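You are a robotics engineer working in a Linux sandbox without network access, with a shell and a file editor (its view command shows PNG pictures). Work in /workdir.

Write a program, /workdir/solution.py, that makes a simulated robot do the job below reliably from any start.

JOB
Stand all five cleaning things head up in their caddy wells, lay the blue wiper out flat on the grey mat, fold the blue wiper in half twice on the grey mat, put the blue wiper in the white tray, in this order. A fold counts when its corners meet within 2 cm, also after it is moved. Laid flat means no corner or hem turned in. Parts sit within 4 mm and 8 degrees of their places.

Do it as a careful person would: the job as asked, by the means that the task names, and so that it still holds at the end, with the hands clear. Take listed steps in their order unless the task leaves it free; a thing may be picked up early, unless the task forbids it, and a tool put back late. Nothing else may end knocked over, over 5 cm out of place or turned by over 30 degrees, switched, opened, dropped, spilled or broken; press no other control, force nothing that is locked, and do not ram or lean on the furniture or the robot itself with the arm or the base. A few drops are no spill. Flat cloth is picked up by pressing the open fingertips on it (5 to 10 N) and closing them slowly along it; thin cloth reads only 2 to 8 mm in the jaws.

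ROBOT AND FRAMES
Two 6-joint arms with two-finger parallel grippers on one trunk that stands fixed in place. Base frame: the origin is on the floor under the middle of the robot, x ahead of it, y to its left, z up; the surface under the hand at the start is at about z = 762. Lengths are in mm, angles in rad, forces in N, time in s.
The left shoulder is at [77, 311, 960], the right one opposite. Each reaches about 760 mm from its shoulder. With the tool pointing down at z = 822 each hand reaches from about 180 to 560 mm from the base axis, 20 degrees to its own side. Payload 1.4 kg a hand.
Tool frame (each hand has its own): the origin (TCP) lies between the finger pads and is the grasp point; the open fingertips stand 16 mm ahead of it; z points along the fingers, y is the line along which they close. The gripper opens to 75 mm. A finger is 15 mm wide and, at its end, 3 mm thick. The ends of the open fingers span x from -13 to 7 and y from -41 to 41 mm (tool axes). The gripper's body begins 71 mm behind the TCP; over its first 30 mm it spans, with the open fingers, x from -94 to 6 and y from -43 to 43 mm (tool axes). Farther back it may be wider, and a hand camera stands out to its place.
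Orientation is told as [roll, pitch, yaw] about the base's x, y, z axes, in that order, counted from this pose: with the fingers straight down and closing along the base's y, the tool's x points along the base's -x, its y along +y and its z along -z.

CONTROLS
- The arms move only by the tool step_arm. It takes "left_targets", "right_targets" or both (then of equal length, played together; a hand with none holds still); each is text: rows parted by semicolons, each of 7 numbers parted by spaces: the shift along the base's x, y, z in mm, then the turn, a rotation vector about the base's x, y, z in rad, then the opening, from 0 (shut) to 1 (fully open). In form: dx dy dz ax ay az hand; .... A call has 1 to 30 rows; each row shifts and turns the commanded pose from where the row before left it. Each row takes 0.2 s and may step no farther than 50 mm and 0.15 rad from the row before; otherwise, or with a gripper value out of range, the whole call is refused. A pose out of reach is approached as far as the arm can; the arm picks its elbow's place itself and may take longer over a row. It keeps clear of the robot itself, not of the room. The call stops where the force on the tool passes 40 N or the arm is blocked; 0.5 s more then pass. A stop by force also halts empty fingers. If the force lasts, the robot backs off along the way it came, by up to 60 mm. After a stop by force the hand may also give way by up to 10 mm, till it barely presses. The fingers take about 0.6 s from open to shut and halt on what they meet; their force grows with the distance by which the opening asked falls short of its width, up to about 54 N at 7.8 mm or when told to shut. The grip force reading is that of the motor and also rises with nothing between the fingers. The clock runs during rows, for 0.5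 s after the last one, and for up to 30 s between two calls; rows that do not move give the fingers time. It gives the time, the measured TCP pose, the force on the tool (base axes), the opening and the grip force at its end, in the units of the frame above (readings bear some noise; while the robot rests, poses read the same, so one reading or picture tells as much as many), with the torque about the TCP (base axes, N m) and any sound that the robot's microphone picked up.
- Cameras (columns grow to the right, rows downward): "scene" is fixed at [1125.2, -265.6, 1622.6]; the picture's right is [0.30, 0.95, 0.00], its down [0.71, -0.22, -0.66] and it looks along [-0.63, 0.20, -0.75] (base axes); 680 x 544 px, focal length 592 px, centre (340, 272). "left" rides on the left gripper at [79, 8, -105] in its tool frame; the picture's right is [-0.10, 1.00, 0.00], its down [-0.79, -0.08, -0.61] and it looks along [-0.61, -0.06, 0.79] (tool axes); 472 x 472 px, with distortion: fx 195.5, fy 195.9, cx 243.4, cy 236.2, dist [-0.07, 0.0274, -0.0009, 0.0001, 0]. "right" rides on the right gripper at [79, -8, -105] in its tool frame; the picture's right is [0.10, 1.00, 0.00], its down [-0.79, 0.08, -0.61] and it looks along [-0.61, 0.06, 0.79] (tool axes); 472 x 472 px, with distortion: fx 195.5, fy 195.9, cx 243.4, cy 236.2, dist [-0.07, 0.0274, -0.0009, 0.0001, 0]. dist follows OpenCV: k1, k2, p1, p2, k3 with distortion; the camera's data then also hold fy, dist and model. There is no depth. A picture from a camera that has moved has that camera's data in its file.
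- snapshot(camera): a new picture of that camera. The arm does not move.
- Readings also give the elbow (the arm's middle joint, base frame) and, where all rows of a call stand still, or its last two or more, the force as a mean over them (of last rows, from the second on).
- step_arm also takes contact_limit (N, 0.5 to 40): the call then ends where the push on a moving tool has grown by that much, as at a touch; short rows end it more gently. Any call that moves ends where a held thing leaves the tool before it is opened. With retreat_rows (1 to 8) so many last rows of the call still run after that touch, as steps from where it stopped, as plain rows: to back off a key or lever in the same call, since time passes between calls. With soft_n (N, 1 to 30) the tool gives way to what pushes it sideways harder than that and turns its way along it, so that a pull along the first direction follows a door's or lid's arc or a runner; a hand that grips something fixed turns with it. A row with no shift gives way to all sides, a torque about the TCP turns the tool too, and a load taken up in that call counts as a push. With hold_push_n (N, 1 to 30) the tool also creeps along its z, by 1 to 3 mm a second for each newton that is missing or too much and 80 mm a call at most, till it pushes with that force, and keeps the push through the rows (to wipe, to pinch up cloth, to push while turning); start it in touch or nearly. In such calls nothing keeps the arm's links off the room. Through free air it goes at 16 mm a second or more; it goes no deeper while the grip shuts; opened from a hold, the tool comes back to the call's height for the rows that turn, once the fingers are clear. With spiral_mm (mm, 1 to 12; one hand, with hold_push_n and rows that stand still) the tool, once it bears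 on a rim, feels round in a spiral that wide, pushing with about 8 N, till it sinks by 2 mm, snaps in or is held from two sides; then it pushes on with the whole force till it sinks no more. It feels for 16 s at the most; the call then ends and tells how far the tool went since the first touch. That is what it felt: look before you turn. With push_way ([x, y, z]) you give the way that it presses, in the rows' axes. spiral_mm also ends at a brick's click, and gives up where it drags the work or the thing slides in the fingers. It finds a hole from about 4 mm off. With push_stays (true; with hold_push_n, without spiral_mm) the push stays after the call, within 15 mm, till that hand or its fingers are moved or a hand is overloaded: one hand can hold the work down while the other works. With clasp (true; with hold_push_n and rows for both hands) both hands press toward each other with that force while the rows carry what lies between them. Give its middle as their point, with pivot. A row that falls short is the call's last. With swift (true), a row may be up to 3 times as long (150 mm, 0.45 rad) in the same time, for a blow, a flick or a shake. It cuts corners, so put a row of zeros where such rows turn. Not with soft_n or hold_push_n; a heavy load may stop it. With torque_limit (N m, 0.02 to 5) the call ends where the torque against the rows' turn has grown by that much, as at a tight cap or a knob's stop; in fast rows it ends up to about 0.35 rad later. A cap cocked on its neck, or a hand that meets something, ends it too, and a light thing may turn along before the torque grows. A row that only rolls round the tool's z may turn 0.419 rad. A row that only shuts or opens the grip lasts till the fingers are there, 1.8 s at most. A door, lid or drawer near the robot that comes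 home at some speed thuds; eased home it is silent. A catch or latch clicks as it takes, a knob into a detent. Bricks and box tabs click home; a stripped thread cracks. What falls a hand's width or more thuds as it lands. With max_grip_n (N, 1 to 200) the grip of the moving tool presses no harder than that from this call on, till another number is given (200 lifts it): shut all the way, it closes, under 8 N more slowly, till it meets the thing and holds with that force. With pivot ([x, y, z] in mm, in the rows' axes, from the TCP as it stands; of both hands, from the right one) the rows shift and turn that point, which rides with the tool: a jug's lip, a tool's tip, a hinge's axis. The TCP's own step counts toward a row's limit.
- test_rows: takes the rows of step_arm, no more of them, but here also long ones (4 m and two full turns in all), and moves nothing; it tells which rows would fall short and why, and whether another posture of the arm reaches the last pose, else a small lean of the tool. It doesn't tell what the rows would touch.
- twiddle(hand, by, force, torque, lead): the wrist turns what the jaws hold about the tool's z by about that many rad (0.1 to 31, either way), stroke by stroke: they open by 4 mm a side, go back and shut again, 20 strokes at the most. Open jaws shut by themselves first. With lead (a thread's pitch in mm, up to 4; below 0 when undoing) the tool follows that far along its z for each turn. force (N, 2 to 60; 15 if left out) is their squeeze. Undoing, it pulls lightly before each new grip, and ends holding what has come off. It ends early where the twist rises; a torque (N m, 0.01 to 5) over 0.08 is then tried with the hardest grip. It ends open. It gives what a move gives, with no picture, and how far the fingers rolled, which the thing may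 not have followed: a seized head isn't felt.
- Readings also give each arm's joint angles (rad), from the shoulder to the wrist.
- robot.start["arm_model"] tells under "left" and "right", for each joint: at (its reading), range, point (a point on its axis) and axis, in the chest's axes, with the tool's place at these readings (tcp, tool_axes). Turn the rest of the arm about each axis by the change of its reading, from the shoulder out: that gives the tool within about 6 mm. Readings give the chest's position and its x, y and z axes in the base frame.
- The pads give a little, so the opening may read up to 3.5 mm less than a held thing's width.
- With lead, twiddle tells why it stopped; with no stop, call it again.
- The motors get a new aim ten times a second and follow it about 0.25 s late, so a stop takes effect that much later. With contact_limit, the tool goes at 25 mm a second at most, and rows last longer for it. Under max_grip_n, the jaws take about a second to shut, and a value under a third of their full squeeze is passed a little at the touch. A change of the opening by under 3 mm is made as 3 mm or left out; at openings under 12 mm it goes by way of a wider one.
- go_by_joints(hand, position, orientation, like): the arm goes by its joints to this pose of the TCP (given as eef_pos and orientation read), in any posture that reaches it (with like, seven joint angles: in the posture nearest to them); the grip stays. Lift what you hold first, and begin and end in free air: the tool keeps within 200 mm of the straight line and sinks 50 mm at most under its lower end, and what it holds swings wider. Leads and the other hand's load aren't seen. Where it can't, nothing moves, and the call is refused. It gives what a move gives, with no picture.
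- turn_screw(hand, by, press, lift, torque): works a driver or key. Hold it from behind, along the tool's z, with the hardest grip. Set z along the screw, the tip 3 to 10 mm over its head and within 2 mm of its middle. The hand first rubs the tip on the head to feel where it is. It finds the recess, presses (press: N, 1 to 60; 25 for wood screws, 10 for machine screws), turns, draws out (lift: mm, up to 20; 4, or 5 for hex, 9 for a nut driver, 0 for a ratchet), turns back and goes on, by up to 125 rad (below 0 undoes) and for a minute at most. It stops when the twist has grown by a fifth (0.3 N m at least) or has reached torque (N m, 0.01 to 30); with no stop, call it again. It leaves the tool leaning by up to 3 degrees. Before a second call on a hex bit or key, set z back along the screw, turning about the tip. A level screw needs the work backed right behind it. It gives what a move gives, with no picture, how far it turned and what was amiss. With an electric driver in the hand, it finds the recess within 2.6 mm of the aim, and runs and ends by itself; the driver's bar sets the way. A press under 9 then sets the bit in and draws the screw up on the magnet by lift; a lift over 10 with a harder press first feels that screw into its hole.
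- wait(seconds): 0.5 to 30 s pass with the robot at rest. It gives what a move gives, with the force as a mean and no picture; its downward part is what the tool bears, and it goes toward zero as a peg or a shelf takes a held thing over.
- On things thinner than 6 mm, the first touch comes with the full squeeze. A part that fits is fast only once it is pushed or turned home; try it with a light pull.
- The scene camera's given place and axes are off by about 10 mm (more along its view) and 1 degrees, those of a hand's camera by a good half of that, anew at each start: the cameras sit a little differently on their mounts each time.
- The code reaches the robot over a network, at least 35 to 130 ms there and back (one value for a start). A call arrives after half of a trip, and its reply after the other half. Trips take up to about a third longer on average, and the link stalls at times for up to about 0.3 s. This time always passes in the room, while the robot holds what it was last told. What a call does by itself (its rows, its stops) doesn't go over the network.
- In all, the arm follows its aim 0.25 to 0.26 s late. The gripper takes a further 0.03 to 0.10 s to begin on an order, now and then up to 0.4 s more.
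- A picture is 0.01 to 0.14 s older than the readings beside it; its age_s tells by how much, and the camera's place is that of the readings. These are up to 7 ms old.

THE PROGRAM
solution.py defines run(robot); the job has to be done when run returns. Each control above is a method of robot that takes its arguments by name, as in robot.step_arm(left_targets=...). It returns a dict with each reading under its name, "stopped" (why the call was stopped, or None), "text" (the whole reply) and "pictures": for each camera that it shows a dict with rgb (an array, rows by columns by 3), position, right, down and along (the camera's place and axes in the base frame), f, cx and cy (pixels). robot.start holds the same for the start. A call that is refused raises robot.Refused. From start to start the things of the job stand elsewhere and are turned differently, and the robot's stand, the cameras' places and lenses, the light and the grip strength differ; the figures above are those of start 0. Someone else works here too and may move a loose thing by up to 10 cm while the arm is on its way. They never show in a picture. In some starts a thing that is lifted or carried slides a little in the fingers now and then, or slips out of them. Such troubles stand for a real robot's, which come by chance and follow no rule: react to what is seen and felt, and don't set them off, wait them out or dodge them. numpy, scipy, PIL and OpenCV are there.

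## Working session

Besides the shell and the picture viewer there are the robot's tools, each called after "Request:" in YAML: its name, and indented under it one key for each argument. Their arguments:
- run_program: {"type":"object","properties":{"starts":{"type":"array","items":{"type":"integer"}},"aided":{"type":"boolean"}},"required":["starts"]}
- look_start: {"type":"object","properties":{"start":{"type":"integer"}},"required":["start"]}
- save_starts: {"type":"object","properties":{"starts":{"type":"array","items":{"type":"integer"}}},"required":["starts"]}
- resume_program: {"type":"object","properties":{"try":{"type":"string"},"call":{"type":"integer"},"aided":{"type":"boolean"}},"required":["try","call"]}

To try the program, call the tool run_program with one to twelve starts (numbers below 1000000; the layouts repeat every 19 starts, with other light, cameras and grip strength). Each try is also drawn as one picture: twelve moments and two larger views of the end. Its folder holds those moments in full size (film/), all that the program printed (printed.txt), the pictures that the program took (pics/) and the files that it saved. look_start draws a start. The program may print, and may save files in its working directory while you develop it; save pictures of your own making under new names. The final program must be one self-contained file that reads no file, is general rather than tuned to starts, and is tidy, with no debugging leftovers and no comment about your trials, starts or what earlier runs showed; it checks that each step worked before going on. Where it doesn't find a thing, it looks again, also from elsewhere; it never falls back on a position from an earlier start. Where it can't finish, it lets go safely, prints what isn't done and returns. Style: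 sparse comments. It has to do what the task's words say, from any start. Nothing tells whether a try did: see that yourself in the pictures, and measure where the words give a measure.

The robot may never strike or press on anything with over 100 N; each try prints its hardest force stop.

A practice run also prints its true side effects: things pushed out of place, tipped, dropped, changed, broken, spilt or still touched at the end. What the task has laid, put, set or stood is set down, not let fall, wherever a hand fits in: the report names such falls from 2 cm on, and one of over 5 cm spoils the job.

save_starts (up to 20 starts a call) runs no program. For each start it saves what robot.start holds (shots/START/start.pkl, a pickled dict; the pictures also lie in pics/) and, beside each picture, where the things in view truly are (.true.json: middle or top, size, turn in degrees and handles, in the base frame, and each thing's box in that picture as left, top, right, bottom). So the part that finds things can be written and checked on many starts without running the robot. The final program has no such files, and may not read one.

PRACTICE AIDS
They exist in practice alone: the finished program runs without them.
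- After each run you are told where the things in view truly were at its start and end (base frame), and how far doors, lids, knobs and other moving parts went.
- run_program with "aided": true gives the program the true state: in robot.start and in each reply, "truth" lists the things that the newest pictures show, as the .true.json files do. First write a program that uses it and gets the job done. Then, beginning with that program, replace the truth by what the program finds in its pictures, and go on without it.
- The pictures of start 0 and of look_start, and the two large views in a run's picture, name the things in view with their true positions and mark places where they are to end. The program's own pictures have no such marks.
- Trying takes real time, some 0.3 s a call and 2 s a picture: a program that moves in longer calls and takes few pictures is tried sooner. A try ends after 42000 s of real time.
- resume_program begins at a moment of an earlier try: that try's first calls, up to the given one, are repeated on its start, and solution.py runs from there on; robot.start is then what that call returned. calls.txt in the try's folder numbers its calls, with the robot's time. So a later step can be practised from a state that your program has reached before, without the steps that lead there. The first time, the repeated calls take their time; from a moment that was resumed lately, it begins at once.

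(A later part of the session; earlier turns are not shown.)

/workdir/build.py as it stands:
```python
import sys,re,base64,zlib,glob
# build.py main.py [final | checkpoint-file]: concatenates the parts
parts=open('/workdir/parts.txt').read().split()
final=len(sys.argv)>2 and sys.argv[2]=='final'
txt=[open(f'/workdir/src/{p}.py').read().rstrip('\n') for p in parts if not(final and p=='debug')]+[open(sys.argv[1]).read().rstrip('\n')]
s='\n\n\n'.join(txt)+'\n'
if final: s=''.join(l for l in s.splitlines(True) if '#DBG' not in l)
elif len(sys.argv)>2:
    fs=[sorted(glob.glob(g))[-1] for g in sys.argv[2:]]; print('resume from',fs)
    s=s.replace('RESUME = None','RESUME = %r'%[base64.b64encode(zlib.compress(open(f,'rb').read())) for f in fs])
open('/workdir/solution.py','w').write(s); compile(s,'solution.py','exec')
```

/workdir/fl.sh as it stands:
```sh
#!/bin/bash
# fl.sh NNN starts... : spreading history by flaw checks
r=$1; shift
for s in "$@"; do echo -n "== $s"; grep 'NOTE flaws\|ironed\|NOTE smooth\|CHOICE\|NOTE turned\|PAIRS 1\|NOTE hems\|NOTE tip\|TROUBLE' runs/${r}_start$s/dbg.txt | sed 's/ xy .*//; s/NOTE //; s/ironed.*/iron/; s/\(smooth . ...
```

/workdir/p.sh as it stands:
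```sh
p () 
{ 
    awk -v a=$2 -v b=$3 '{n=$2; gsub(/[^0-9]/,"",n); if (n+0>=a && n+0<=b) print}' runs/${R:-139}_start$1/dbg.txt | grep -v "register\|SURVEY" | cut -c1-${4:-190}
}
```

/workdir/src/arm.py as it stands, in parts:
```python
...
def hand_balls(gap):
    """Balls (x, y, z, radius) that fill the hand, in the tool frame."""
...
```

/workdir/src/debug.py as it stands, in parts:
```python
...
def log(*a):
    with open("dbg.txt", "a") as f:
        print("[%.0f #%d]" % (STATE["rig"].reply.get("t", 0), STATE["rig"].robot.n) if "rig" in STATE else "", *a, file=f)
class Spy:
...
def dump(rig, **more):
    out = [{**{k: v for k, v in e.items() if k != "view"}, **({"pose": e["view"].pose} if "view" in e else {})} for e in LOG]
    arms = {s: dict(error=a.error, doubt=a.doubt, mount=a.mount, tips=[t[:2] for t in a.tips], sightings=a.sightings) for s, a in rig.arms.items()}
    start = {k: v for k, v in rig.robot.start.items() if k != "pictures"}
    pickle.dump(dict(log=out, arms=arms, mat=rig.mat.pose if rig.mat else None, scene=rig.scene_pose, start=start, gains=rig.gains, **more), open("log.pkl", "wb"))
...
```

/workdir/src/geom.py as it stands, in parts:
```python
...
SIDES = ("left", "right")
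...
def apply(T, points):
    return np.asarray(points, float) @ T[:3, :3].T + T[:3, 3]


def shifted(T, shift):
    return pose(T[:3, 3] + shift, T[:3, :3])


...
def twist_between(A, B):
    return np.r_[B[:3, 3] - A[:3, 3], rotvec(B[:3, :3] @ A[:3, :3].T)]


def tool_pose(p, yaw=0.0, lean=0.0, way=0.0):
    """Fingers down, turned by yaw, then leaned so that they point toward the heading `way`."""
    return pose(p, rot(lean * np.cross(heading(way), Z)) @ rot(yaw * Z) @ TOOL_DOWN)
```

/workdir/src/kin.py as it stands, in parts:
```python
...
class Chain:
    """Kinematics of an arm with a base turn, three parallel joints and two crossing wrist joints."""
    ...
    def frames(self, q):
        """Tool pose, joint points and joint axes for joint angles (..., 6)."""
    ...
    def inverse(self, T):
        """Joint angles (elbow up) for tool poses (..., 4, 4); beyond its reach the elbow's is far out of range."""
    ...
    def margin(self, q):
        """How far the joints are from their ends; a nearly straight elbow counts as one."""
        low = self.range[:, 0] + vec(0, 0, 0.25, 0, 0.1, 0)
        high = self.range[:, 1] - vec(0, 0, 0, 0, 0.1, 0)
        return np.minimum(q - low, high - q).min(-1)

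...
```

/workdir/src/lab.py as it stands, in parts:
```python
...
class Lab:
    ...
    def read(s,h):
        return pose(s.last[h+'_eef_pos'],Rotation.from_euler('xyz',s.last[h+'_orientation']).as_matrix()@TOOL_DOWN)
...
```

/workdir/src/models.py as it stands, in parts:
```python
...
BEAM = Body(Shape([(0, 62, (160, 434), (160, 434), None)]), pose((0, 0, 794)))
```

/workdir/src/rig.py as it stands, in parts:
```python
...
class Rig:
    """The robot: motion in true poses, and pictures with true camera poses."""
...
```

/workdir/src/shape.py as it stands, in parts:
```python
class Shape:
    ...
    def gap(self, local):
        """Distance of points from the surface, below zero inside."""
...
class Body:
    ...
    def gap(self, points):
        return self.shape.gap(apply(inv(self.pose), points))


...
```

```bash
cd /workdir && cat > src/exp_t.py <<'EOF'
def run(robot):
    rig = Rig(Spy(robot)); rnd = np.random.default_rng(1); out = []
    for arm, count in ((rig.right, 260), (rig.left, 60)):
        n = 0
        while n < count:
            yaw, lean, way = rnd.uniform(-2.6, 2.6), abs(rnd.normal(0, 0.3)), rnd.uniform(-3.14, 3.14)
            if rnd.random() < 0.25: yaw = -np.pi / 2; lean = rnd.uniform(0.3, 0.8); way = rnd.normal(0, 0.3)
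            y, z = arm.sign * rnd.uniform(-80, 350), rnd.choice([770, 778, 800, 840, 900])
            poses = np.array([tool_pose((x, y, z), yaw, lean, way) for x in np.arange(420, 150, -9)])
            ok = arm.chain.margin(arm.chain.inverse(poses)) > 0.0
            if not ok[:16].all(): continue
            first = twist_between(arm.command, poses[0])
            rows = [np.r_[first, 0.5]] + [np.r_[-9, 0, 0, 0, 0, 0, 0.5]] * 29
            try: r = robot.test_rows(**{arm.side + "_targets": ";".join(" ".join(f"{v:.5f}" for v in row) for row in rows)})
            except robot.Refused as e: log("refused", str(e)[:200]); n += 1; continue
            out.append((arm.side, poses, ok, {k: v for k, v in r.items() if k not in ("pictures", "truth")})); n += 1
    pickle.dump((out, {k: v for k, v in robot.start.items() if k != "pictures"}), open("tests.pkl", "wb"))
EOF
python3 build.py src/exp_t.py
```

```text
(no output)
```

Request:
run_program:
  starts: [178]
  aided: true

```text
start 178: the program ran to its end; ended at 27 s after 320 calls; force stops 0; side effects: none; picture: runs/140_start178/film.png
truly, at the start (base frame, mm): cleaning caddy middle [527.0, 471.0, 778.0], turned -147.0 degrees; alcohol dispenser middle [405.0, 338.0, 806.0], turned -57.0 degrees; swab tube middle [371.0, 465.0, 803.0], turned -90.0 degrees; flux pen middle [244.0, 432.0, 777.0], turned 0.0 degrees; board brush middle [288.0, 425.0, 776.0], turned -3.0 degrees; cleaning gel bottle middle [229.0, 342.0, 804.0], turned -93.0 degrees; blue wiper middle [313.0, -239.0, 779.0], its own corners [[264.0, -199.0, 761.0], [279.0, -318.0, 770.0], [318.0, -296.0, 789.0], [380.0, -165.0, 761.0]], 27% lying open; grey mat top [405.0, 100.0, 762.0], turned -90.0 degrees;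 wiper tray top [618.0, -209.0, 764.0], turned -77.0 degrees; white tray middle [618.0, -209.0, 772.0], turned -77.0 degrees
truly, at the end (base frame, mm): cleaning caddy middle [527.0, 471.0, 778.0], turned -147.0 degrees; alcohol dispenser middle [405.0, 338.0, 806.0], turned -57.0 degrees; swab tube middle [371.0, 465.0, 803.0], turned -90.0 degrees; flux pen middle [244.0, 432.0, 777.0], turned 0.0 degrees; board brush middle [288.0, 425.0, 776.0], turned -3.0 degrees; cleaning gel bottle middle [229.0, 342.0, 804.0], turned -93.0 degrees; blue wiper middle [313.0, -239.0, 779.0], its own corners [[264.0, -199.0, 761.0], [279.0, -318.0, 770.0], [318.0, -296.0, 789.0], [380.0, -165.0, 761.0]], 27% lying open; grey mat top [405.0, 100.0, 762.0], turned -90.0 degrees; wiper tray top [618.0, -209.0, 764.0], turned -77.0 degrees; white tray middle [618.0, -209.0, 772.0], turned -77.0 degrees
```

```bash
cd /workdir && cat dev.py | head -30; python3 -c "
import pickle
o,s=pickle.load(open('runs/140_start178/tests.pkl','rb'))
for k in (0,1,2,3,5): print(o[k][2].sum(), {a:str(b)[:700] for a,b in o[k][3].items() if a=='text'}, list(o[k][3])[:8])
"
```

```text
import pickle,sys,glob,os,json
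for f in open('/workdir/parts.txt').read().split(): exec(open(f'/workdir/src/{f}.py').read())
np.set_printoptions(precision=2,suppress=True,linewidth=170)
def save(name,im): cv2.imwrite('/workdir/v/'+name+'.png',np.ascontiguousarray(im[...,::-1]) if im.ndim==3 else im)
def grid(ims,nc):
    H=max(i.shape[0] for i in ims);W=max(i.shape[1] for i in ims); nr=(len(ims)+nc-1)//nc
    M=np.zeros((nr*H,nc*W,3),np.uint8)
    for k,im in enumerate(ims):
        if im.ndim==2: im=np.dstack([im]*3)
        M[k//nc*H:k//nc*H+im.shape[0],k%nc*W:k%nc*W+im.shape[1]]=im
    return M
def dots(im,px,col,s=1,r=1):
    for p in np.asarray(px).reshape(-1,2):
        if np.abs(p).max()<5000: cv2.circle(im,(int(round((p[0]+.5)*s-.5)),int(round((p[1]+.5)*s-.5))),r,col,-1)
def up(im,s): return cv2.resize(im,None,fx=s,fy=s,interpolation=cv2.INTER_CUBIC)
def truth_pose(t):
    n=t['name']; c=np.array(t['centre']); L=t['size'][2]; yaw=np.radians(t['yaw'])
    R=rot(yaw*Z)
    if t['tilt']>45: R=R@rot(np.pi/2*X)
    return pose(c-R[:,2]*L/2,R)
def tdict(tr): return {t['name'].replace('cleaning gel','gel'):t for t in tr}
def outline_im(v,bodies,s=3,reach=2,box=None,others=()):
    im=up(np.clip(v.image,0,255).astype(np.uint8),s); allp=[]
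    for b in bodies:
        p=b.shape.outline(apply(inv(b.pose),v.eye))[0]; w=apply(b.pose,p); w=w[~hidden(w,v.eye,[x for x in (*bodies,*others) if x.shape.length>3])]
        px=v.project(w); px=px[v.shows(px)]; allp.append(px); dots(im,px,(255,0,0),s)
        m=match_outline(v,b,reach,[x for x in (*bodies,*others) if x.shape.length>3])
        if m is not None: dots(im,m[1],(0,255,0),s)
    if box=='auto':
        a=np.concatenate(allp)
30 {'text': "right hand would fall short: row 25, 26, 27, 28, 29, 30 (row 25: the arm would meet the robot's body; short by 3.0 mm and 0.0 rad; no clear posture reaches the last pose from here)"} ['stopped', 'text', 'right hand would fall short']
30 {'text': "right hand would fall short: row 28, 29, 30 (row 28: the arm would meet the robot's body; short by 3.0 mm and 0.0 rad; no clear posture reaches the last pose from here)"} ['stopped', 'text', 'right hand would fall short']
30 {'text': "right hand would fall short: row 25, 26, 27, 28, 29, 30 (row 25: the arm would meet the robot's body; short by 9.0 mm and 0.0 rad; no clear posture reaches the last pose from here)"} ['stopped', 'text', 'right hand would fall short']
30 {'text': "right hand would fall short: row 30 (row 30: the arm would meet the robot's body; short by 10.0 mm and 0.0 rad; no clear posture reaches the last pose from here; it does with the tool turned by [-0.384, 0.332, 0.122] rad about the base axes)"} ['stopped', 'text', 'right hand would fall short']
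30 {'text': "right hand would fall short: row 29, 30 (row 29: the arm would meet the robot's body; short by 11.0 mm and 0.0 rad; no clear posture reaches the last pose from here; it does with the tool turned by [0.035, 0.506, 0.105] rad about the base axes)"} ['stopped', 'text', 'right hand would fall short']
```

```bash
cd /workdir && cat > t_30.py <<'EOF'
exec(open('dev.py').read())
import re
o,s=pickle.load(open('runs/140_start178/tests.pkl','rb'))
ch={k:Chain(s,k) for k in SIDES}
D=[]
for side,poses,ok,r in o:
    m=re.search(r"\(row (\d+): ([^;]*); short by ([\d.]+)",r['text'])
    if not m: continue
    k=int(m[1])-1
    if 'body' not in m[2] or k==0: print(side,k,m[2],ok.sum()); continue
    T=shifted(poses[k],min(float(m[3]),11)*X)
    D.append((side,T))
hb=hand_balls(37.5)
rows=[]
for side,T in D:
    c=apply(T,hb[:,:3]); g=BEAM.gap(c)-hb[:,3]; P=ch[side].frames(ch[side].inverse(T))[1]
    rows.append((g.min(),*hb[g.argmin()],*(BEAM.gap(P[3:6])),T[0,3],T[1,3],T[2,3],*(T[:3,:3].T@-X)))
rows=np.array(rows); print(len(rows))
np.set_printoptions(precision=1)
print(np.percentile(rows[:,0],[0,5,25,50,75,95,100]))
for key in np.unique(rows[:,[3]],axis=0):
    m=rows[:,3]==key[0]; print(key,m.sum(),np.percentile(rows[m,0],[0,25,50,75,100]))
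print(rows[np.argsort(-rows[:,0])[:30]])
pickle.dump(D,open('keep.pkl','wb'))
EOF
python3 t_30.py
```

```text
right 27 joint 6 at its end (1 is at the shoulder) 26
right 16 joint 6 at its end (1 is at the shoulder) 16
right 18 joint 3 at its end (1 is at the shoulder) 18
right 17 joint 3 at its end (1 is at the shoulder) 18
right 20 joint 3 at its end (1 is at the shoulder) 19
right 25 joint 6 at its end (1 is at the shoulder) 24
right 0 joint 4 at its end (1 is at the shoulder) 30
right 19 joint 6 at its end (1 is at the shoulder) 18
right 24 joint 6 at its end (1 is at the shoulder) 23
right 18 joint 6 at its end (1 is at the shoulder) 17
right 19 joint 3, 6 at its end (1 is at the shoulder) 19
right 18 joint 6 at its end (1 is at the shoulder) 17
right 18 joint 3 at its end (1 is at the shoulder) 17
right 17 joint 3 at its end (1 is at the shoulder) 16
right 19 joint 3 at its end (1 is at the shoulder) 18
right 0 joint 4 at its end (1 is at the shoulder) 30
right 19 joint 3 at its end (1 is at the shoulder) 18
right 17 joint 6 at its end (1 is at the shoulder) 16
right 18 joint 3 at its end (1 is at the shoulder) 17
right 16 joint 6 at its end (1 is at the shoulder) 16
right 17 joint 3 at its end (1 is at the shoulder) 17
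right 19 joint 3 at its end (1 is at the shoulder) 18
right 17 joint 6 at its end (1 is at the shoulder) 16
right 19 joint 3 at its end (1 is at the shoulder) 19
left 0 the arm would meet the other arm 30
left 0 the arm would meet the other arm 30
left 0 the arm would meet the other arm 30
left 0 the arm would meet the other arm 30
left 0 the arm would meet the other arm 30
left 4 the arm would meet the other arm 30
left 0 the arm would meet the other arm 30
left 0 the arm would meet the other arm 30
left 0 the arm would meet the other arm 30
left 18 joint 3 at its end (1 is at the shoulder) 17
left 0 the arm would meet the other arm 30
left 19 joint 3 at its end (1 is at the shoulder) 18
left 0 the arm would meet the other arm 30
left 7 the arm would meet the other arm 30
left 0 the arm would meet the other arm 30
left 0 the arm would meet the other arm 30
left 0 the arm would meet the other arm 30
left 0 the arm would meet the other arm 30
left 0 the arm would meet the other arm 30
left 0 the arm would meet the other arm 30
left 0 the arm would meet the other arm 30
left 0 the arm would meet the other arm 30
left 0 the arm would meet the other arm 30
253
[-4.   2.5 10.2 18.1 22.6 35.1 66.9]
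[-121.] 48 [-4.   3.6  9.5 15.9 66.9]
[-110.] 1 [5.9 5.9 5.9 5.9 5.9]
[-87.] 48 [-1.3 12.8 17.2 20.4 24.6]
[-58.] 58 [ 5.1 18.6 22.2 23.6 56.1]
[-40.] 17 [ 2.6 11.7 17.6 21.7 46. ]
[-27.] 21 [ 8.1 15.4 18.  19.7 21.6]
[-16.] 16 [ 3.7  8.8 10.2 13.5 23.3]
[-7.] 2 [ 9.  11.  13.  14.9 16.9]
[1.] 5 [ 4.4  6.   8.   9.4 45.4]
[8.] 3 [ 7.3  9.9 12.5 28.5 44.4]
[13.5] 34 [ 7.7 21.6 28.1 31.8 52.2]
[[  66.9   81.     0.  -121.    23.   241.9  208.3  157.4  246.  -279.7  840.     1.     0.2   -0.2]
 [  56.1  -80.5   32.2  -58.    13.5  256.6  184.4  153.4  224.  -247.6  900.    -0.7   -0.7    0.2]
 [  52.2    5.   -20.8   13.5    2.   250.8  211.5  159.1  223.  -330.8  840.     1.    -0.2    0. ]
 [  51.3   -6.5  -32.2  -58.    13.5  222.1  182.8  137.3  246.  -292.9  840.     0.8   -0.5   -0.2]
 [  46.   -55.8  -28.9  -40.    10.2  224.9  188.5  138.5  232.  -264.5  900.     0.    -0.8   -0.6]
 [  45.4    3.8  -21.9    1.     3.2  261.3  214.2  164.9  215.  -276.5  900.    -0.    -0.9   -0.5]
 [  44.4    4.5  -21.2    8.     2.5  266.   218.4  168.8  214.  -303.4  900.    -0.    -0.9   -0.4]
 [  41.7   -6.5   32.2  -58.    13.5  208.7  175.4  123.4  215.  -265.6  800.     1.     0.2   -0. ]
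 [  41.2   -7.   -20.8   13.5    2.   269.9  215.3  166.7  211.  -253.5  900.     0.    -0.9   -0.3]
 [  40.2  -55.8  -28.9  -40.    10.2  229.4  184.7  137.4  222.  -251.7  900.     0.1   -0.8   -0.6]
 [  39.5    5.    20.8   13.5    2.   271.5  224.1  176.1  204.  -135.8  900.     0.5    0.7   -0.5]
 [  38.3   -3.2  -28.9  -40.    10.2  230.7  189.9  139.3  229.   230.7  840.     0.8   -0.6   -0.3]
 [  36.2   -7.   -20.8   13.5    2.   250.9  182.4  145.3  206.  -252.5  900.    -0.2   -1.    -0.2]
 [  34.3   -7.    20.8   13.5    2.   286.3  217.6  177.2  200.  -273.4  900.    -0.6    0.8    0. ]
 [  33.8    5.    20.8   13.5    2.   288.4  230.7  184.4  200.  -321.1  900.     0.4    0.9   -0.2]
 [  33.3   -7.   -20.8   13.5    2.   288.6  221.4  179.6  195.   328.5  900.    -0.3   -1.     0.1]
 [  32.4    5.    20.8   13.5    2.   268.   215.7  167.4  198.   253.   900.     0.6    0.7   -0.4]
 [  31.9    5.   -20.8   13.5    2.   288.2  231.4  184.6  179.  -226.4  900.     0.8    0.5    0.1]
 [  31.8    5.   -20.8   13.5    2.   284.9  229.1  180.5  198.  -261.6  900.     0.5   -0.9   -0.2]
 [  31.6   -7.   -20.8   13.5    2.   255.5  190.8  152.6  197.  -333.3  900.     0.    -0.9   -0.5]
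 [  31.2    5.   -20.8   13.5    2.   286.   231.2  182.3  195.  -258.2  900.     0.6   -0.7   -0.2]
 [  31.    -7.   -20.8   13.5    2.   274.   201.7  166.   179.  -296.9  900.    -0.1   -1.     0.2]
 [  29.1    5.   -20.8   13.5    2.   287.1  222.5  178.7  181.  -248.1  900.     0.2   -1.     0. ]
 [  28.9   -7.    20.8   13.5    2.   287.3  225.   179.7  173.  -325.2  900.     0.7    0.7    0.1]
 [  28.7   -7.    20.8   13.5    2.   278.8  210.7  170.7  187.  -298.8  900.     0.1    1.     0. ]
 [  28.1    5.   -20.8   13.5    2.   288.1  230.5  183.4  189.  -338.4  900.     0.3   -1.    -0.1]
 [  28.1    2.   -20.8   13.5    2.   287.1  221.9  180.1  177.   214.   900.     0.7   -0.7    0. ]
 [  28.1   -7.   -20.8   13.5    2.   280.9  216.9  173.4  180.  -264.2  900.     0.5   -0.9    0.1]
 [  28.    -7.   -20.8   13.5    2.   258.8  184.1  153.3  184.  -295.6  900.     0.    -1.     0.1]
 [  27.9   -7.    20.8   13.5    2.   267.1  194.9  159.2  189.  -234.   900.    -0.7    0.7   -0.3]]
```

```bash
cd /workdir; ./fl.sh 139 178 | cut -c1-190 | sed -n 1,90p
```

```text
== 178 | !the left arm was stopped on its way | HANG#255 | L285 | hems [0.4, 4.8, 5.9] | hem [2 1] [3 2]
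334 7 4 [7 2 3 3] [5 1 4 2] [3.6 3.4 3.3 3.5] true [5 5 3 3] | !SETBACK the arms were stopped with the blue wiper | hems [1.2, 8.1] | hem [2 1] [2 1] | HANG#392 | L233 | !the blue wiper hang
513 8 6 [14 5 5 3] [16 5 4 1] [4.4 3.6 3.3 3.4] true [25 9 5 5] | iron
530 9 4 [15 6 4 4] [14 5 4 1] [4.5 3.6 3.3 3.3] true [25 9 5 4] | turned 1 40 | iron | turned 2 5 | hems [4.3, 6.8, 7.5] | hem [3 2] [55 2]
629 20 25 [5 34 2 2] [3 33 4 2] [3.4 4.5 3.3 3.2] true [5 55 3 5] | iron
646 20 26 [4 35 3 2] [5 35 4 1] [3.4 4.7 3.3 3.2] true [6 55 2 5] | !the fingers don't get hold of the blue wiper
696 28 24 [8 37 2 1] [7 32 5 1] [3.5 4.8 3.2 3.2] true [8 56 3 4] | hems [0.4, 4.5] | hem [1 0] [1 1]
731 32 34 [4 50 16 1] [6 51 4 1] [3.4 4 3.1 3.1] true [7 70 30 7] | HANG#731 | !the hands can't get at the blue wiper
752 35 35 [4 55 8 1] [5 53 3 0] [3.5 4.9 3.1 3 ] true [6 72 29 8] | hems [1.4] | hem [1 0] [3 2] | !there is no room for the right arm
763 33 34 [4 55 8 1] [5 52 3 1] [3.6 4.9 3.2 3.1] true [6 71 31 8] | hems [1.3] | hem [1 0] [2 2] | !there is no room for the right arm
774 34 34 [4 56 7 0] [6 52 3 1] [3.6 4.9 3.2 3.1] true [6 71 31 8] | hems [1.4] | hem [1 0] [3 1] | !there is no room for the right arm
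785 34 35 [4 56 7 0] [5 52 3 0] [3.5 5 3.1 3.1] true [6 72 30 8] | hems [1.3] | hem [1 0] [2 2] | !there is no room for the right arm
796 34 35 [4 55 8 1] [5 54 3 0] [3.6 5 3.1 3 ] true [6 73 30 8] | HANG#796 | !a move lies beyond the right arm's reach
810 34 35 [4 55 8 1] [6 53 3 1] [3.6 4.9 3.1 3.1] true [6 72 30 8] | hems [1.3] | hem [1 0] [3 1] | !there is no room for the right arm
821 34 34 [4 55 8 1] [5 52 3 0] [3.5 4.9 3.1 3.1] true [6 70 30 8] | hems [1.3] | hem [1 0] [2 2] | !there is no room for the right arm
832 32 34 [4 55 8 1] [5 52 3 0] [3.6 4.9 3.1 3.1] true [6 70 32 8] | hems [1.3] | hem [1 0] [3 2] | !there is no room for the right arm
843 33 34 [4 56 7 0] [5 52 3 0] [3.5 4.9 3.2 3.1] true [6 70 32 8] | hems [1.3] | hem [1 0] [3 2] | !there is no room for the right arm
854 34 35 [4 55 8 0] [6 54 3 0] [3.5 4.9 3.1 3 ] true [6 72 30 8] | HANG#854 | !a move lies beyond the right arm's reach
868 33 35 [4 55 8 1] [6 53 3 0] [3.6 4.9 3.1 3 ] true [6 72 31 8] | hems [1.3] | hem [1 0] [2 2] | !there is no room for the right arm
879 32 33 [4 55 8 1] [5 51 3 0] [3.5 4.9 3.2 3 ] true [6 71 31 8] | hems [1.4] | hem [1 0] [3 2] | !there is no room for the right arm
890 33 33 [4 56 7 0] [6 51 3 1] [3.6 4.9 3.1 3.1] true [6 71 31 8] | hems [1.3] | hem [1 0] [3 2] | !there is no room for the right arm
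901 33 35 [4 55 8 0] [5 53 3 1] [3.6 4.9 3.1 3.1] true [6 73 31 8] | hems [1.4] | hem [1 0] [3 2] | !there is no room for the right arm
912 35 35 [4 56 7 0] [5 54 3 0] [3.6 4.1 3.1 3.1] true [5 74 29 8] | HANG#912 | !the hands can't get at the blue wiper | HANG#926 | L288 | hems [3.0, 3.2, 5.8] | HANG#976 | L309 | hems [4.8,
```

```bash
cd /workdir && W=600 python3 cv.py 5 300 139_178:355-960/survey && cat src/sheet.py
```

```text
def crossing(first, second):
    """Where two level lines, each a point and a direction, meet."""
    (p, u), (q, v) = first, second
    sine = np.cross(u, v)[2]
    return p + u * np.cross(q - p, v)[2] / (sine if abs(sine) > 1e-3 else 1e-3)


def line_through(points):
    ux, uy, x, y = cv2.fitLine(np.float32(points[:, :2]), cv2.DIST_HUBER, 2.0, 0.01, 0.01).ravel()
    return vec(x, y, MAT_TOP), vec(ux, uy, 0)


Corner = namedtuple("Corner", "index point inward angle")


class Sheet:
    """The wiper's outline as seen from above, pieced together from pictures."""

    CELL = 2.0
    GRID = np.stack(np.meshgrid(np.arange(140, 900, CELL), np.arange(-720, 520, CELL), [MAT_TOP], indexing="ij"), -1)[:, :, 0]

    def __init__(self, view, solids=(), z=MAT_TOP):
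        self.z = z
        self.blue, self.shown = view.evidence(self.GRID + (z + 1.5 - MAT_TOP) * Z, "wiper")
        self.clear(np.any([solid.gap(self.GRID + 5 * Z) < 5 for solid in solids], 0))

    def clear(self, cells):
        self.blue[cells], self.shown[cells] = 0, True
        self.trace()

    def refine(self, view, centre, radius=90):
        """Takes a part of the outline from a closer picture; what stands up is cut back by both pictures."""
        near = np.linalg.norm((self.GRID - centre)[..., :2], axis=-1) < radius
        blue, shown = view.evidence(self.GRID[near] + (self.z + 1.5 - MAT_TOP) * Z, "wiper")
        if shown[self.blue[near] > 0.5].any() and blue[shown & (self.blue[near] > 0.5)].mean() < 0.4:
            raise Trouble("the blue wiper isn't where it was seen")
        most = ndimage.maximum_filter(np.where(self.shown, self.blue, 1), 9)[near]
        self.blue[near] = np.where(shown, np.minimum(blue, most), self.blue[near])
        self.shown[near] |= shown
        self.trace()

    def trace(self):
        mask = cv2.morphologyEx(np.uint8(self.blue > 0.55), cv2.MORPH_OPEN, np.ones((2, 2), np.uint8), anchor=(0, 0))
        mask = np.roll(mask, (1, 1), (0, 1))
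        contour = max(cv2.findContours(mask, cv2.RETR_EXTERNAL, cv2.CHAIN_APPROX_NONE)[0], key=cv2.contourArea, default=None)
        if contour is None or cv2.contourArea(contour) * self.CELL ** 2 < 4000:
            raise Trouble("the blue wiper isn't in sight")
        ring = ndimage.gaussian_filter1d(self.GRID[contour[:, 0, 1], contour[:, 0, 0]], 1.0, axis=0, mode="wrap")
        twice = np.cross(ring, np.roll(ring, -1, 0))[:, 2].sum()
        ring = np.concatenate([ring, ring[:1]])[::1 if twice > 0 else -1]
        run = np.r_[0, np.cumsum(np.linalg.norm(np.diff(ring, axis=0), axis=1))]
        self.ring = np.stack([np.interp(np.arange(0, run[-1], self.CELL), run, ring[:, k]) for k in range(3)], 1)
        self.area = abs(twice) / 2 + run[-1] * self.CELL / 2
        self.box = np.c_[cv2.boxPoints(cv2.minAreaRect(np.float32(self.ring[:, :2]))), np.full(4, MAT_TOP)]
        self.middle = self.box.mean(0)
        self.corners = self.find_corners()

    def stretch(self, first, last):
        return self.ring[np.arange(first, first + (last - first) % len(self.ring) + 1) % len(self.ring)]

    def find_corners(self):
        before, after = (unit(np.roll(self.ring, k, 0) - self.ring) for k in (12, -12))
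        angles = np.arctan2(np.cross(after, before)[:, 2], (after * before).sum(1)) % (2 * np.pi)
        corners = []
        for k in np.flatnonzero((angles == ndimage.minimum_filter1d(angles, 21, mode="wrap")) & (angles < 2.5)):
            point = crossing(line_through(self.stretch(k - 14, k - 3)), line_through(self.stretch(k + 3, k + 14)))
            corners.append(Corner(k, point if norm(point - self.ring[k]) < 7 else self.ring[k], unit(before[k] + after[k]), angles[k]))
        return corners

    def corner_near(self, point):
        return min(self.corners, key=lambda corner: norm(corner.point - point) + 15 * corner.angle)

    def edge_point(self, point, out):
        """The outermost place of the outline on a line through the point."""
        aside = np.abs(np.cross(self.ring - point, out)[:, 2])
        reach = ((self.ring - point) @ out)[aside < max(6, aside.min() + 1)]
        return point + out * np.median(reach[reach > reach.max() - 8])

    def quad(self):
        """The corners at which the outline's sides would meet: near right, far right, far left, near left."""
        corners = self.box[np.argsort([bearing(corner - self.middle) for corner in self.box])]
        for reach in (40, 20):
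            lines = []
            for a, b in zip(corners, np.roll(corners, -1, 0)):
                along, across = (self.ring - a) @ (b - a) / norm(b - a) ** 2, np.cross(self.ring - a, unit(b - a))[:, 2]
                side = self.ring[(np.abs(along - 0.5) < 0.42) & (np.abs(across) < reach)]
                lines.append(line_through(side) if len(side) > 20 else (a, unit(b - a)))
            corners = np.array([crossing(lines[k - 1], lines[k]) for k in range(4)])
        return corners

    def misfit(self, length, width):
        """By how many mm the outline departs from a rectangle: in its sides' lengths, in their course, and at each corner."""
        corners = self.quad()
        ends = np.roll(corners, -1, 0)
        sides = np.linalg.norm(ends - corners, axis=1)
        size = min(np.abs(sides - np.tile(pair, 2)).max() for pair in ((length, width), (width, length)))
        gaps = np.linalg.norm(self.ring[:, None] - corners, axis=2)
        strays = np.abs([np.cross(self.ring - a, unit(b - a))[:, 2] for a, b in zip(corners, ends)]).min(0)
        return float(size), float(strays[gaps.min(1) > 30].max()), gaps.min(0)
```

View /workdir/v/a.png

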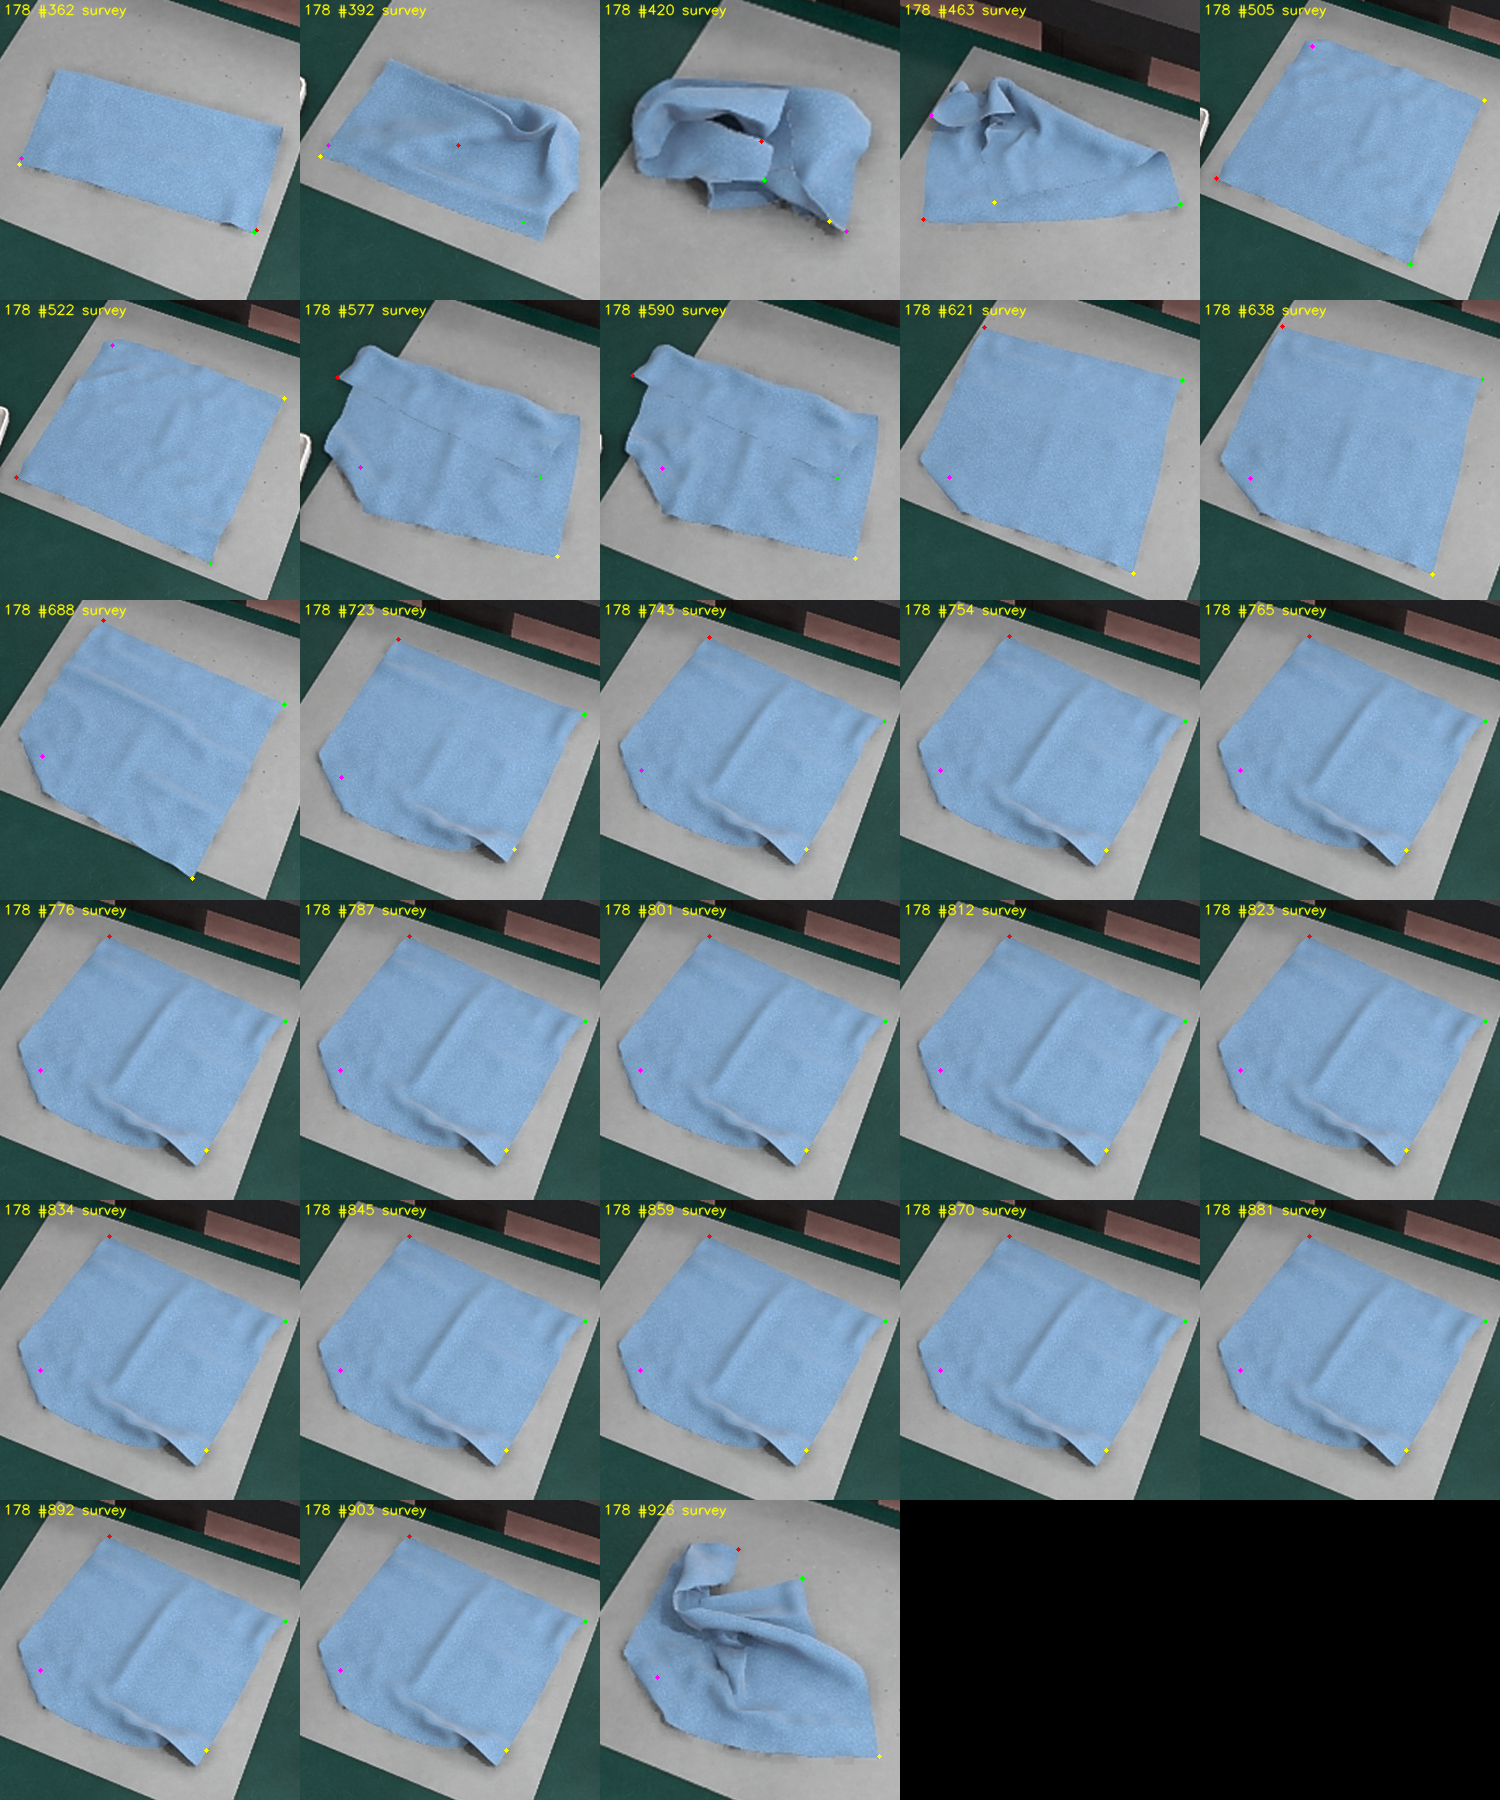

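```bash
cd /workdir && grep -hE "TROUBLE|MISSED|stopped" runs/139_start178/dbg.txt | cut -c1-230 | sed -n 6,60p; echo; for r in 135 138 139; do grep -h "TROUBLE" runs/${r}_start*/dbg.txt | sed -E 's/^\[[^]]*\] //; s/ [rl] reach.*//' | cut -c1-70 ; done | sort | uniq -c | sort -rn
```

```text
[584 #355] TROUBLE SETBACK the arms were stopped with the blue wiper r reach 0.06 43/44 j5 beam 29 room 29 alcohol dispenser; l reach 0.18 9/44 j3 beam 60 room 60 alcohol dispenser apart 72
[632 #382] stopped None ["row 9 (row 9: the arm can't take that pose from this posture; short by 10.0 mm and 0.0 rad)"]
[691 #413] TROUBLE the blue wiper hangs folded l reach 0.84 4/5 j2 beam 97 room 97 alcohol dispenser apart 122
[811 #475] NOTE MISSED right 0 0
[811 #475] NOTE MISSED left 0 0
[921 #541] NOTE MISSED right 0 0
[921 #541] NOTE MISSED left 0 0
[937 #555] NOTE MISSED right 1 0.04
[957 #570] stopped None ["row 11 (row 11: the arm can't take that pose from this posture; short by 7.0 mm and 0.0 rad)"]
[1033 #611] stopped None ["row 9 (row 9: the arm can't take that pose from this posture; short by 10.0 mm and 0.0 rad)"]
[1105 #657] NOTE MISSED right 0 0
[1105 #657] NOTE MISSED left 0 0
[1120 #670] NOTE MISSED right 1 0.04
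[1120 #670] NOTE MISSED left 1 0.04
[1134 #683] NOTE MISSED right 2 -0.04
[1134 #683] NOTE MISSED left 2 -0.04
[1134 #683] TROUBLE the fingers don't get hold of the blue wiper l reach 0.58 0/1 j3 beam 274 room 140 alcohol dispenser apart 49
[1222 #740] NOTE MISSED right 0 0
[1222 #740] TROUBLE the hands can't get at the blue wiper r reach 0.11 24/25 j2 beam 32 room 32 alcohol dispenser apart 71
[1246 #752] TROUBLE there is no room for the right arm l reach 0.61 7/8 j3 beam 84 room 84 alcohol dispenser apart 278
[1266 #763] TROUBLE there is no room for the right arm l reach 0.61 7/8 j3 beam 84 room 84 alcohol dispenser apart 277
[1286 #774] TROUBLE there is no room for the right arm l reach 0.60 7/8 j3 beam 84 room 84 alcohol dispenser apart 277
[1307 #785] TROUBLE there is no room for the right arm l reach 0.61 7/8 j3 beam 84 room 84 alcohol dispenser apart 277
[1338 #799] TROUBLE a move lies beyond the right arm's reach r reach 0.12 29/30 j5 beam 27 room 27 alcohol dispenser apart 58
[1361 #810] TROUBLE there is no room for the right arm l reach 0.60 7/8 j3 beam 84 room 84 alcohol dispenser apart 277
[1382 #821] TROUBLE there is no room for the right arm l reach 0.60 7/8 j3 beam 84 room 84 alcohol dispenser apart 277
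[1402 #832] TROUBLE there is no room for the right arm l reach 0.60 7/8 j3 beam 84 room 84 alcohol dispenser apart 278
[1423 #843] TROUBLE there is no room for the right arm l reach 0.60 7/8 j3 beam 84 room 84 alcohol dispenser apart 277
[1454 #857] TROUBLE a move lies beyond the right arm's reach r reach 0.13 29/30 j5 beam 27 room 27 alcohol dispenser apart 57
[1477 #868] TROUBLE there is no room for the right arm l reach 0.60 7/8 j3 beam 84 room 84 alcohol dispenser apart 277
[1497 #879] TROUBLE there is no room for the right arm l reach 0.60 7/8 j3 beam 84 room 84 alcohol dispenser apart 277
[1517 #890] TROUBLE there is no room for the right arm l reach 0.60 7/8 j3 beam 84 room 84 alcohol dispenser apart 277
[1537 #901] TROUBLE there is no room for the right arm l reach 0.60 7/8 j3 beam 84 room 84 alcohol dispenser apart 277
[1572 #917] stopped None ["row 8 (row 8: the arm would meet the robot's body; short by 4.0 mm and 0.017 rad)"]
[1574 #918] stopped None ["row 1 (row 1: the arm would meet the robot's body; short by 27.0 mm and 0.105 rad)"]
[1575 #919] stopped None ["row 1 (row 1: the arm would meet the robot's body; short by 26.0 mm and 0.105 rad)"]
[1576 #920] stopped None ["row 1 (row 1: the arm would meet the robot's body; short by 25.0 mm and 0.105 rad)"]
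[1583 #922] stopped None ["row 2 (row 2: the arm would meet the robot's body; short by 12.0 mm and 0.017 rad)"]
[1583 #923] NOTE MISSED right 0 0
[1583 #923] TROUBLE the hands can't get at the blue wiper r reach 0.12 29/30 j5 beam 27 room 27 alcohol dispenser apart 57
[1584 #924] stopped None ["row 1 (row 1: the arm would meet the robot's body; short by 7.0 mm and 0.105 rad)"]
[1607 #936] stopped stopped in row 5 (right hand): the held thing left the tool; the commanded pose is now the measured one []
[1882 #1098] TROUBLE the left hand doesn't catch the blue wiper l reach 0.26 5/6 j4 beam 148 room 140 alcohol dispenser apart 157
[1905 #1104] TROUBLE LATE

     39 TROUBLE the right hand can't get at the blue wiper
     22 TROUBLE the blue wiper hangs folded
     17 TROUBLE there is no room to lay the blue wiper down
     12 TROUBLE there is no room for the right arm
     12 TROUBLE SETBACK the second fold came out askew
     12 TROUBLE LATE
      8 TROUBLE the board brush isn't where it was seen
      8 TROUBLE SETBACK the first fold came out askew
      6 TROUBLE there is no room for the left arm
      6 TROUBLE SETBACK the blue wiper doesn't lie folded in the tray
      5 TROUBLE there is no room to carry the blue wiper
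      5 TROUBLE the flux pen isn't where it was seen
      4 TROUBLE the left arm was stopped on its way
      4 TROUBLE the hands can't get at the blue wiper
      4 TROUBLE the fingers don't hold the blue wiper
      3 TROUBLE the caddy isn't where it was seen
      3 TROUBLE the board brush has slipped out of the fingers
      3 TROUBLE SETBACK the finger doesn't get under the blue wiper
      2 TROUBLE a move lies beyond the right arm's reach
      2 TROUBLE SETBACK the fingers don't hold the blue wiper
      1 TROUBLE the left hand doesn't catch the blue wiper
      1 TROUBLE the flux pen has slipped out of the fingers
      1 TROUBLE the fingers don't get hold of the blue wiper
      1 TROUBLE the blue wiper isn't where it was seen
      1 TROUBLE SETBACK there is no room to take the folded wiper
      1 TROUBLE SETBACK the white tray isn't in sight
      1 TROUBLE SETBACK the right arm was stopped on its way
      1 TROUBLE SETBACK the blue wiper could not be laid flat
      1 TROUBLE SETBACK the arms were stopped with the blue wiper
      1 TROUBLE END the blue wiper could not be laid flat
```

```bash
cd /workdir && source p.sh; p 178 646 684 170; echo; grep -E "no room to (lay|carry)" runs/13[589]_start*/dbg.txt | cut -c6-250 | sed 's/dbg.txt//; s/TROUBLE there is no room to//; s/the blue wiper//'; for r in 135 138 139; do grep -c MISSED runs/${r}_start*/dbg.txt | sed 's/.*start//; s/.dbg.txt//' | tr '\n' ' '; echo; done
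```

```text
[1087 #646] NOTE flaws 20 26 [ 4. 35.  3.  2.] [ 5. 35.  4.  1.] [3.4 4.7 3.3 3.2] true [ 6. 55.  2.  5.]
[1094 #650] refined [array([ 0.6, -0.3,  0. ]), array([-0.3, -0.5,  0. ])]
[1098 #652] pressed right [  2.2 -22.6   0.7] [ 0.5  0.1 10.9]
[1098 #652] pressed left [-1.5 20.7  0.5] [-0.3 -0.4  8.7]
[1105 #656] lifted right GAP 0.0
[1105 #657] lifted left GAP 0.0
[1105 #657] NOTE MISSED right 0 0
[1105 #657] NOTE MISSED left 0 0
[1110 #663] refined [array([-0.2, -1.6,  0. ]), array([0.1, 0.1, 0. ])]
[1114 #665] pressed right [  1.7 -21.6   1.2] [-0.6 -0.2 10.7]
[1114 #665] pressed left [-2.2 19.1 -0.6] [ 0.1 -0.4 10.9]
[1120 #669] lifted right GAP 0.0
[1120 #670] lifted left GAP 0.0
[1120 #670] NOTE MISSED right 1 0.04
[1120 #670] NOTE MISSED left 1 0.04
[1125 #676] refined [array([-0. ,  1.5,  0. ]), array([-0.1, -0.1,  0. ])]
[1130 #678] pressed right [  3.3 -24.9  -0.9] [ 2.2  1.2 11.5]
[1130 #678] pressed left [-3.6 20.1  1. ] [-0.3 -1.  13.2]
[1134 #682] lifted right GAP 0.0
[1134 #683] lifted left GAP 0.0
[1134 #683] NOTE MISSED right 2 -0.04
[1134 #683] NOTE MISSED left 2 -0.04
[1134 #683] TROUBLE the fingers don't get hold of the blue wiper l reach 0.58 0/1 j3 beam 274 room 140 alcohol dispenser apart 49

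135_start156/:[699 #388]  carry  r reach 0.16 27/28 j3 beam 328 room 140 alcohol dispenser; l reach 0.18 27/28 j3 beam 184 room 140 alcohol dispenser apart -13
135_start156/:[818 #449]  carry  r reach 0.10 37/41 j5 beam 15 room 15 alcohol dispenser; l reach 0.23 0/41 j3 beam 41 room 41 alcohol dispenser apart -5
135_start156/:[909 #491]  lay  down r reach 0.35 0/14 j2 beam 79 room 79 alcohol dispenser; l reach 0.37 0/14 j2 beam 79 room 79 alcohol dispenser apart -2
135_start156/:[1495 #779]  carry  r reach 0.10 37/41 j5 beam 23 room 23 alcohol dispenser; l reach 0.23 0/41 j3 beam 41 room 41 alcohol dispenser apart -1
135_start156/:[1588 #824]  lay  down r reach 0.35 0/14 j2 beam 79 room 79 alcohol dispenser; l reach 0.37 0/14 j2 beam 79 room 79 alcohol dispenser apart -1
135_start157/:[473 #271]  carry  r reach 0.16 0/24 j3 beam 328 room 140 alcohol dispenser; l reach 0.19 20/24 j3 beam 319 room 140 alcohol dispenser apart 3
135_start157/:[598 #335]  lay  down r reach 0.22 0/14 j2 beam 78 room 78 alcohol dispenser; l reach 0.32 0/14 j2 beam 78 room 78 alcohol dispenser apart -25
135_start158/:[476 #264]  lay  down r reach 0.31 0/14 j2 beam 62 room 62 alcohol dispenser; l reach 0.32 0/14 j2 beam 64 room 64 alcohol dispenser apart -20
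135_start158/:[1442 #769]  lay  down r reach 0.29 0/14 j2 beam 62 room 62 alcohol dispenser; l reach 0.32 0/14 j2 beam 64 room 64 alcohol dispenser apart -21
135_start163/:[502 #295]  lay  down r reach 0.23 0/14 j2 beam 62 room 62 alcohol dispenser; l reach 0.31 0/14 j2 beam 64 room 64 alcohol dispenser apart -21
138_start169/:[677 #379]  lay  down r reach 0.22 11/14 j2 beam 62 room 62 alcohol dispenser; l reach 0.29 0/14 j2 beam 64 room 64 alcohol dispenser apart 4
138_start169/:[1009 #535]  lay  down r reach 0.16 0/14 j2 beam 62 room 62 alcohol dispenser; l reach 0.34 0/14 j2 beam 64 room 64 alcohol dispenser apart -39
138_start170/:[804 #472]  lay  down r reach 0.30 0/14 j2 beam 62 room 62 alcohol dispenser; l reach 0.26 0/14 j2 beam 64 room 64 alcohol dispenser apart -4
138_start170/:[1171 #675]  lay  down r reach 0.29 0/14 j2 beam 62 room 62 alcohol dispenser; l reach 0.32 0/14 j2 beam 64 room 64 alcohol dispenser apart 5
138_start170/:[1256 #718]  lay  down r reach 0.30 0/14 j2 beam 62 room 62 alcohol dispenser; l reach 0.29 0/14 j2 beam 64 room 64 alcohol dispenser apart -3
138_start170/:[1345 #760]  lay  down r reach 0.30 0/14 j2 beam 62 room 62 alcohol dispenser; l reach 0.30 0/14 j2 beam 64 room 64 alcohol dispenser apart -1
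138_start170/:[1430 #801]  lay  down r reach 0.30 0/14 j2 beam 62 room 62 alcohol dispenser; l reach 0.32 0/14 j2 beam 64 room 64 alcohol dispenser apart 3
138_start170/:[1513 #843]  lay  down r reach 0.31 0/14 j2 beam 62 room 62 alcohol dispenser; l reach 0.32 0/14 j2 beam 64 room 64 alcohol dispenser apart -31
138_start171/:[1539 #875]  lay  down r reach 0.17 11/14 j2 beam 62 room 62 alcohol dispenser; l reach 0.18 0/14 j2 beam 64 room 64 alcohol dispenser apart 4
138_start172/:[1229 #694]  lay  down r reach 0.28 10/14 j2 beam 62 room 62 alcohol dispenser; l reach 0.11 0/14 j2 beam 64 room 64 alcohol dispenser apart 5
139_start181/:[1415 #748]  lay  down r reach 0.16 0/14 j2 beam 62 room 62 alcohol dispenser; l reach 0.30 0/14 j2 beam 64 room 64 alcohol dispenser apart -10
139_start183/:[1549 #897]  carry  r reach 0.13 27/28 j3 beam 328 room 140 alcohol dispenser; l reach 0.15 27/28 j3 beam 107 room 107 alcohol dispenser apart 3
152:0 153:0 154:0 155:0 156:0 157:1 158:0 159:0 160:0 161:0 162:0 163:1 
164:1 165:2 166:0 167:1 168:0 169:0 170:1 171:1 172:2 173:0 174:0 175:0 
176:1 177:0 178:13 179:0 180:1 181:0 182:0 183:3 184:0 185:0 186:3 187:0 
```

```bash
cd /workdir && W=600 python3 cv.py 6 250 139_178:646-688 
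```

```text
(no output)
```

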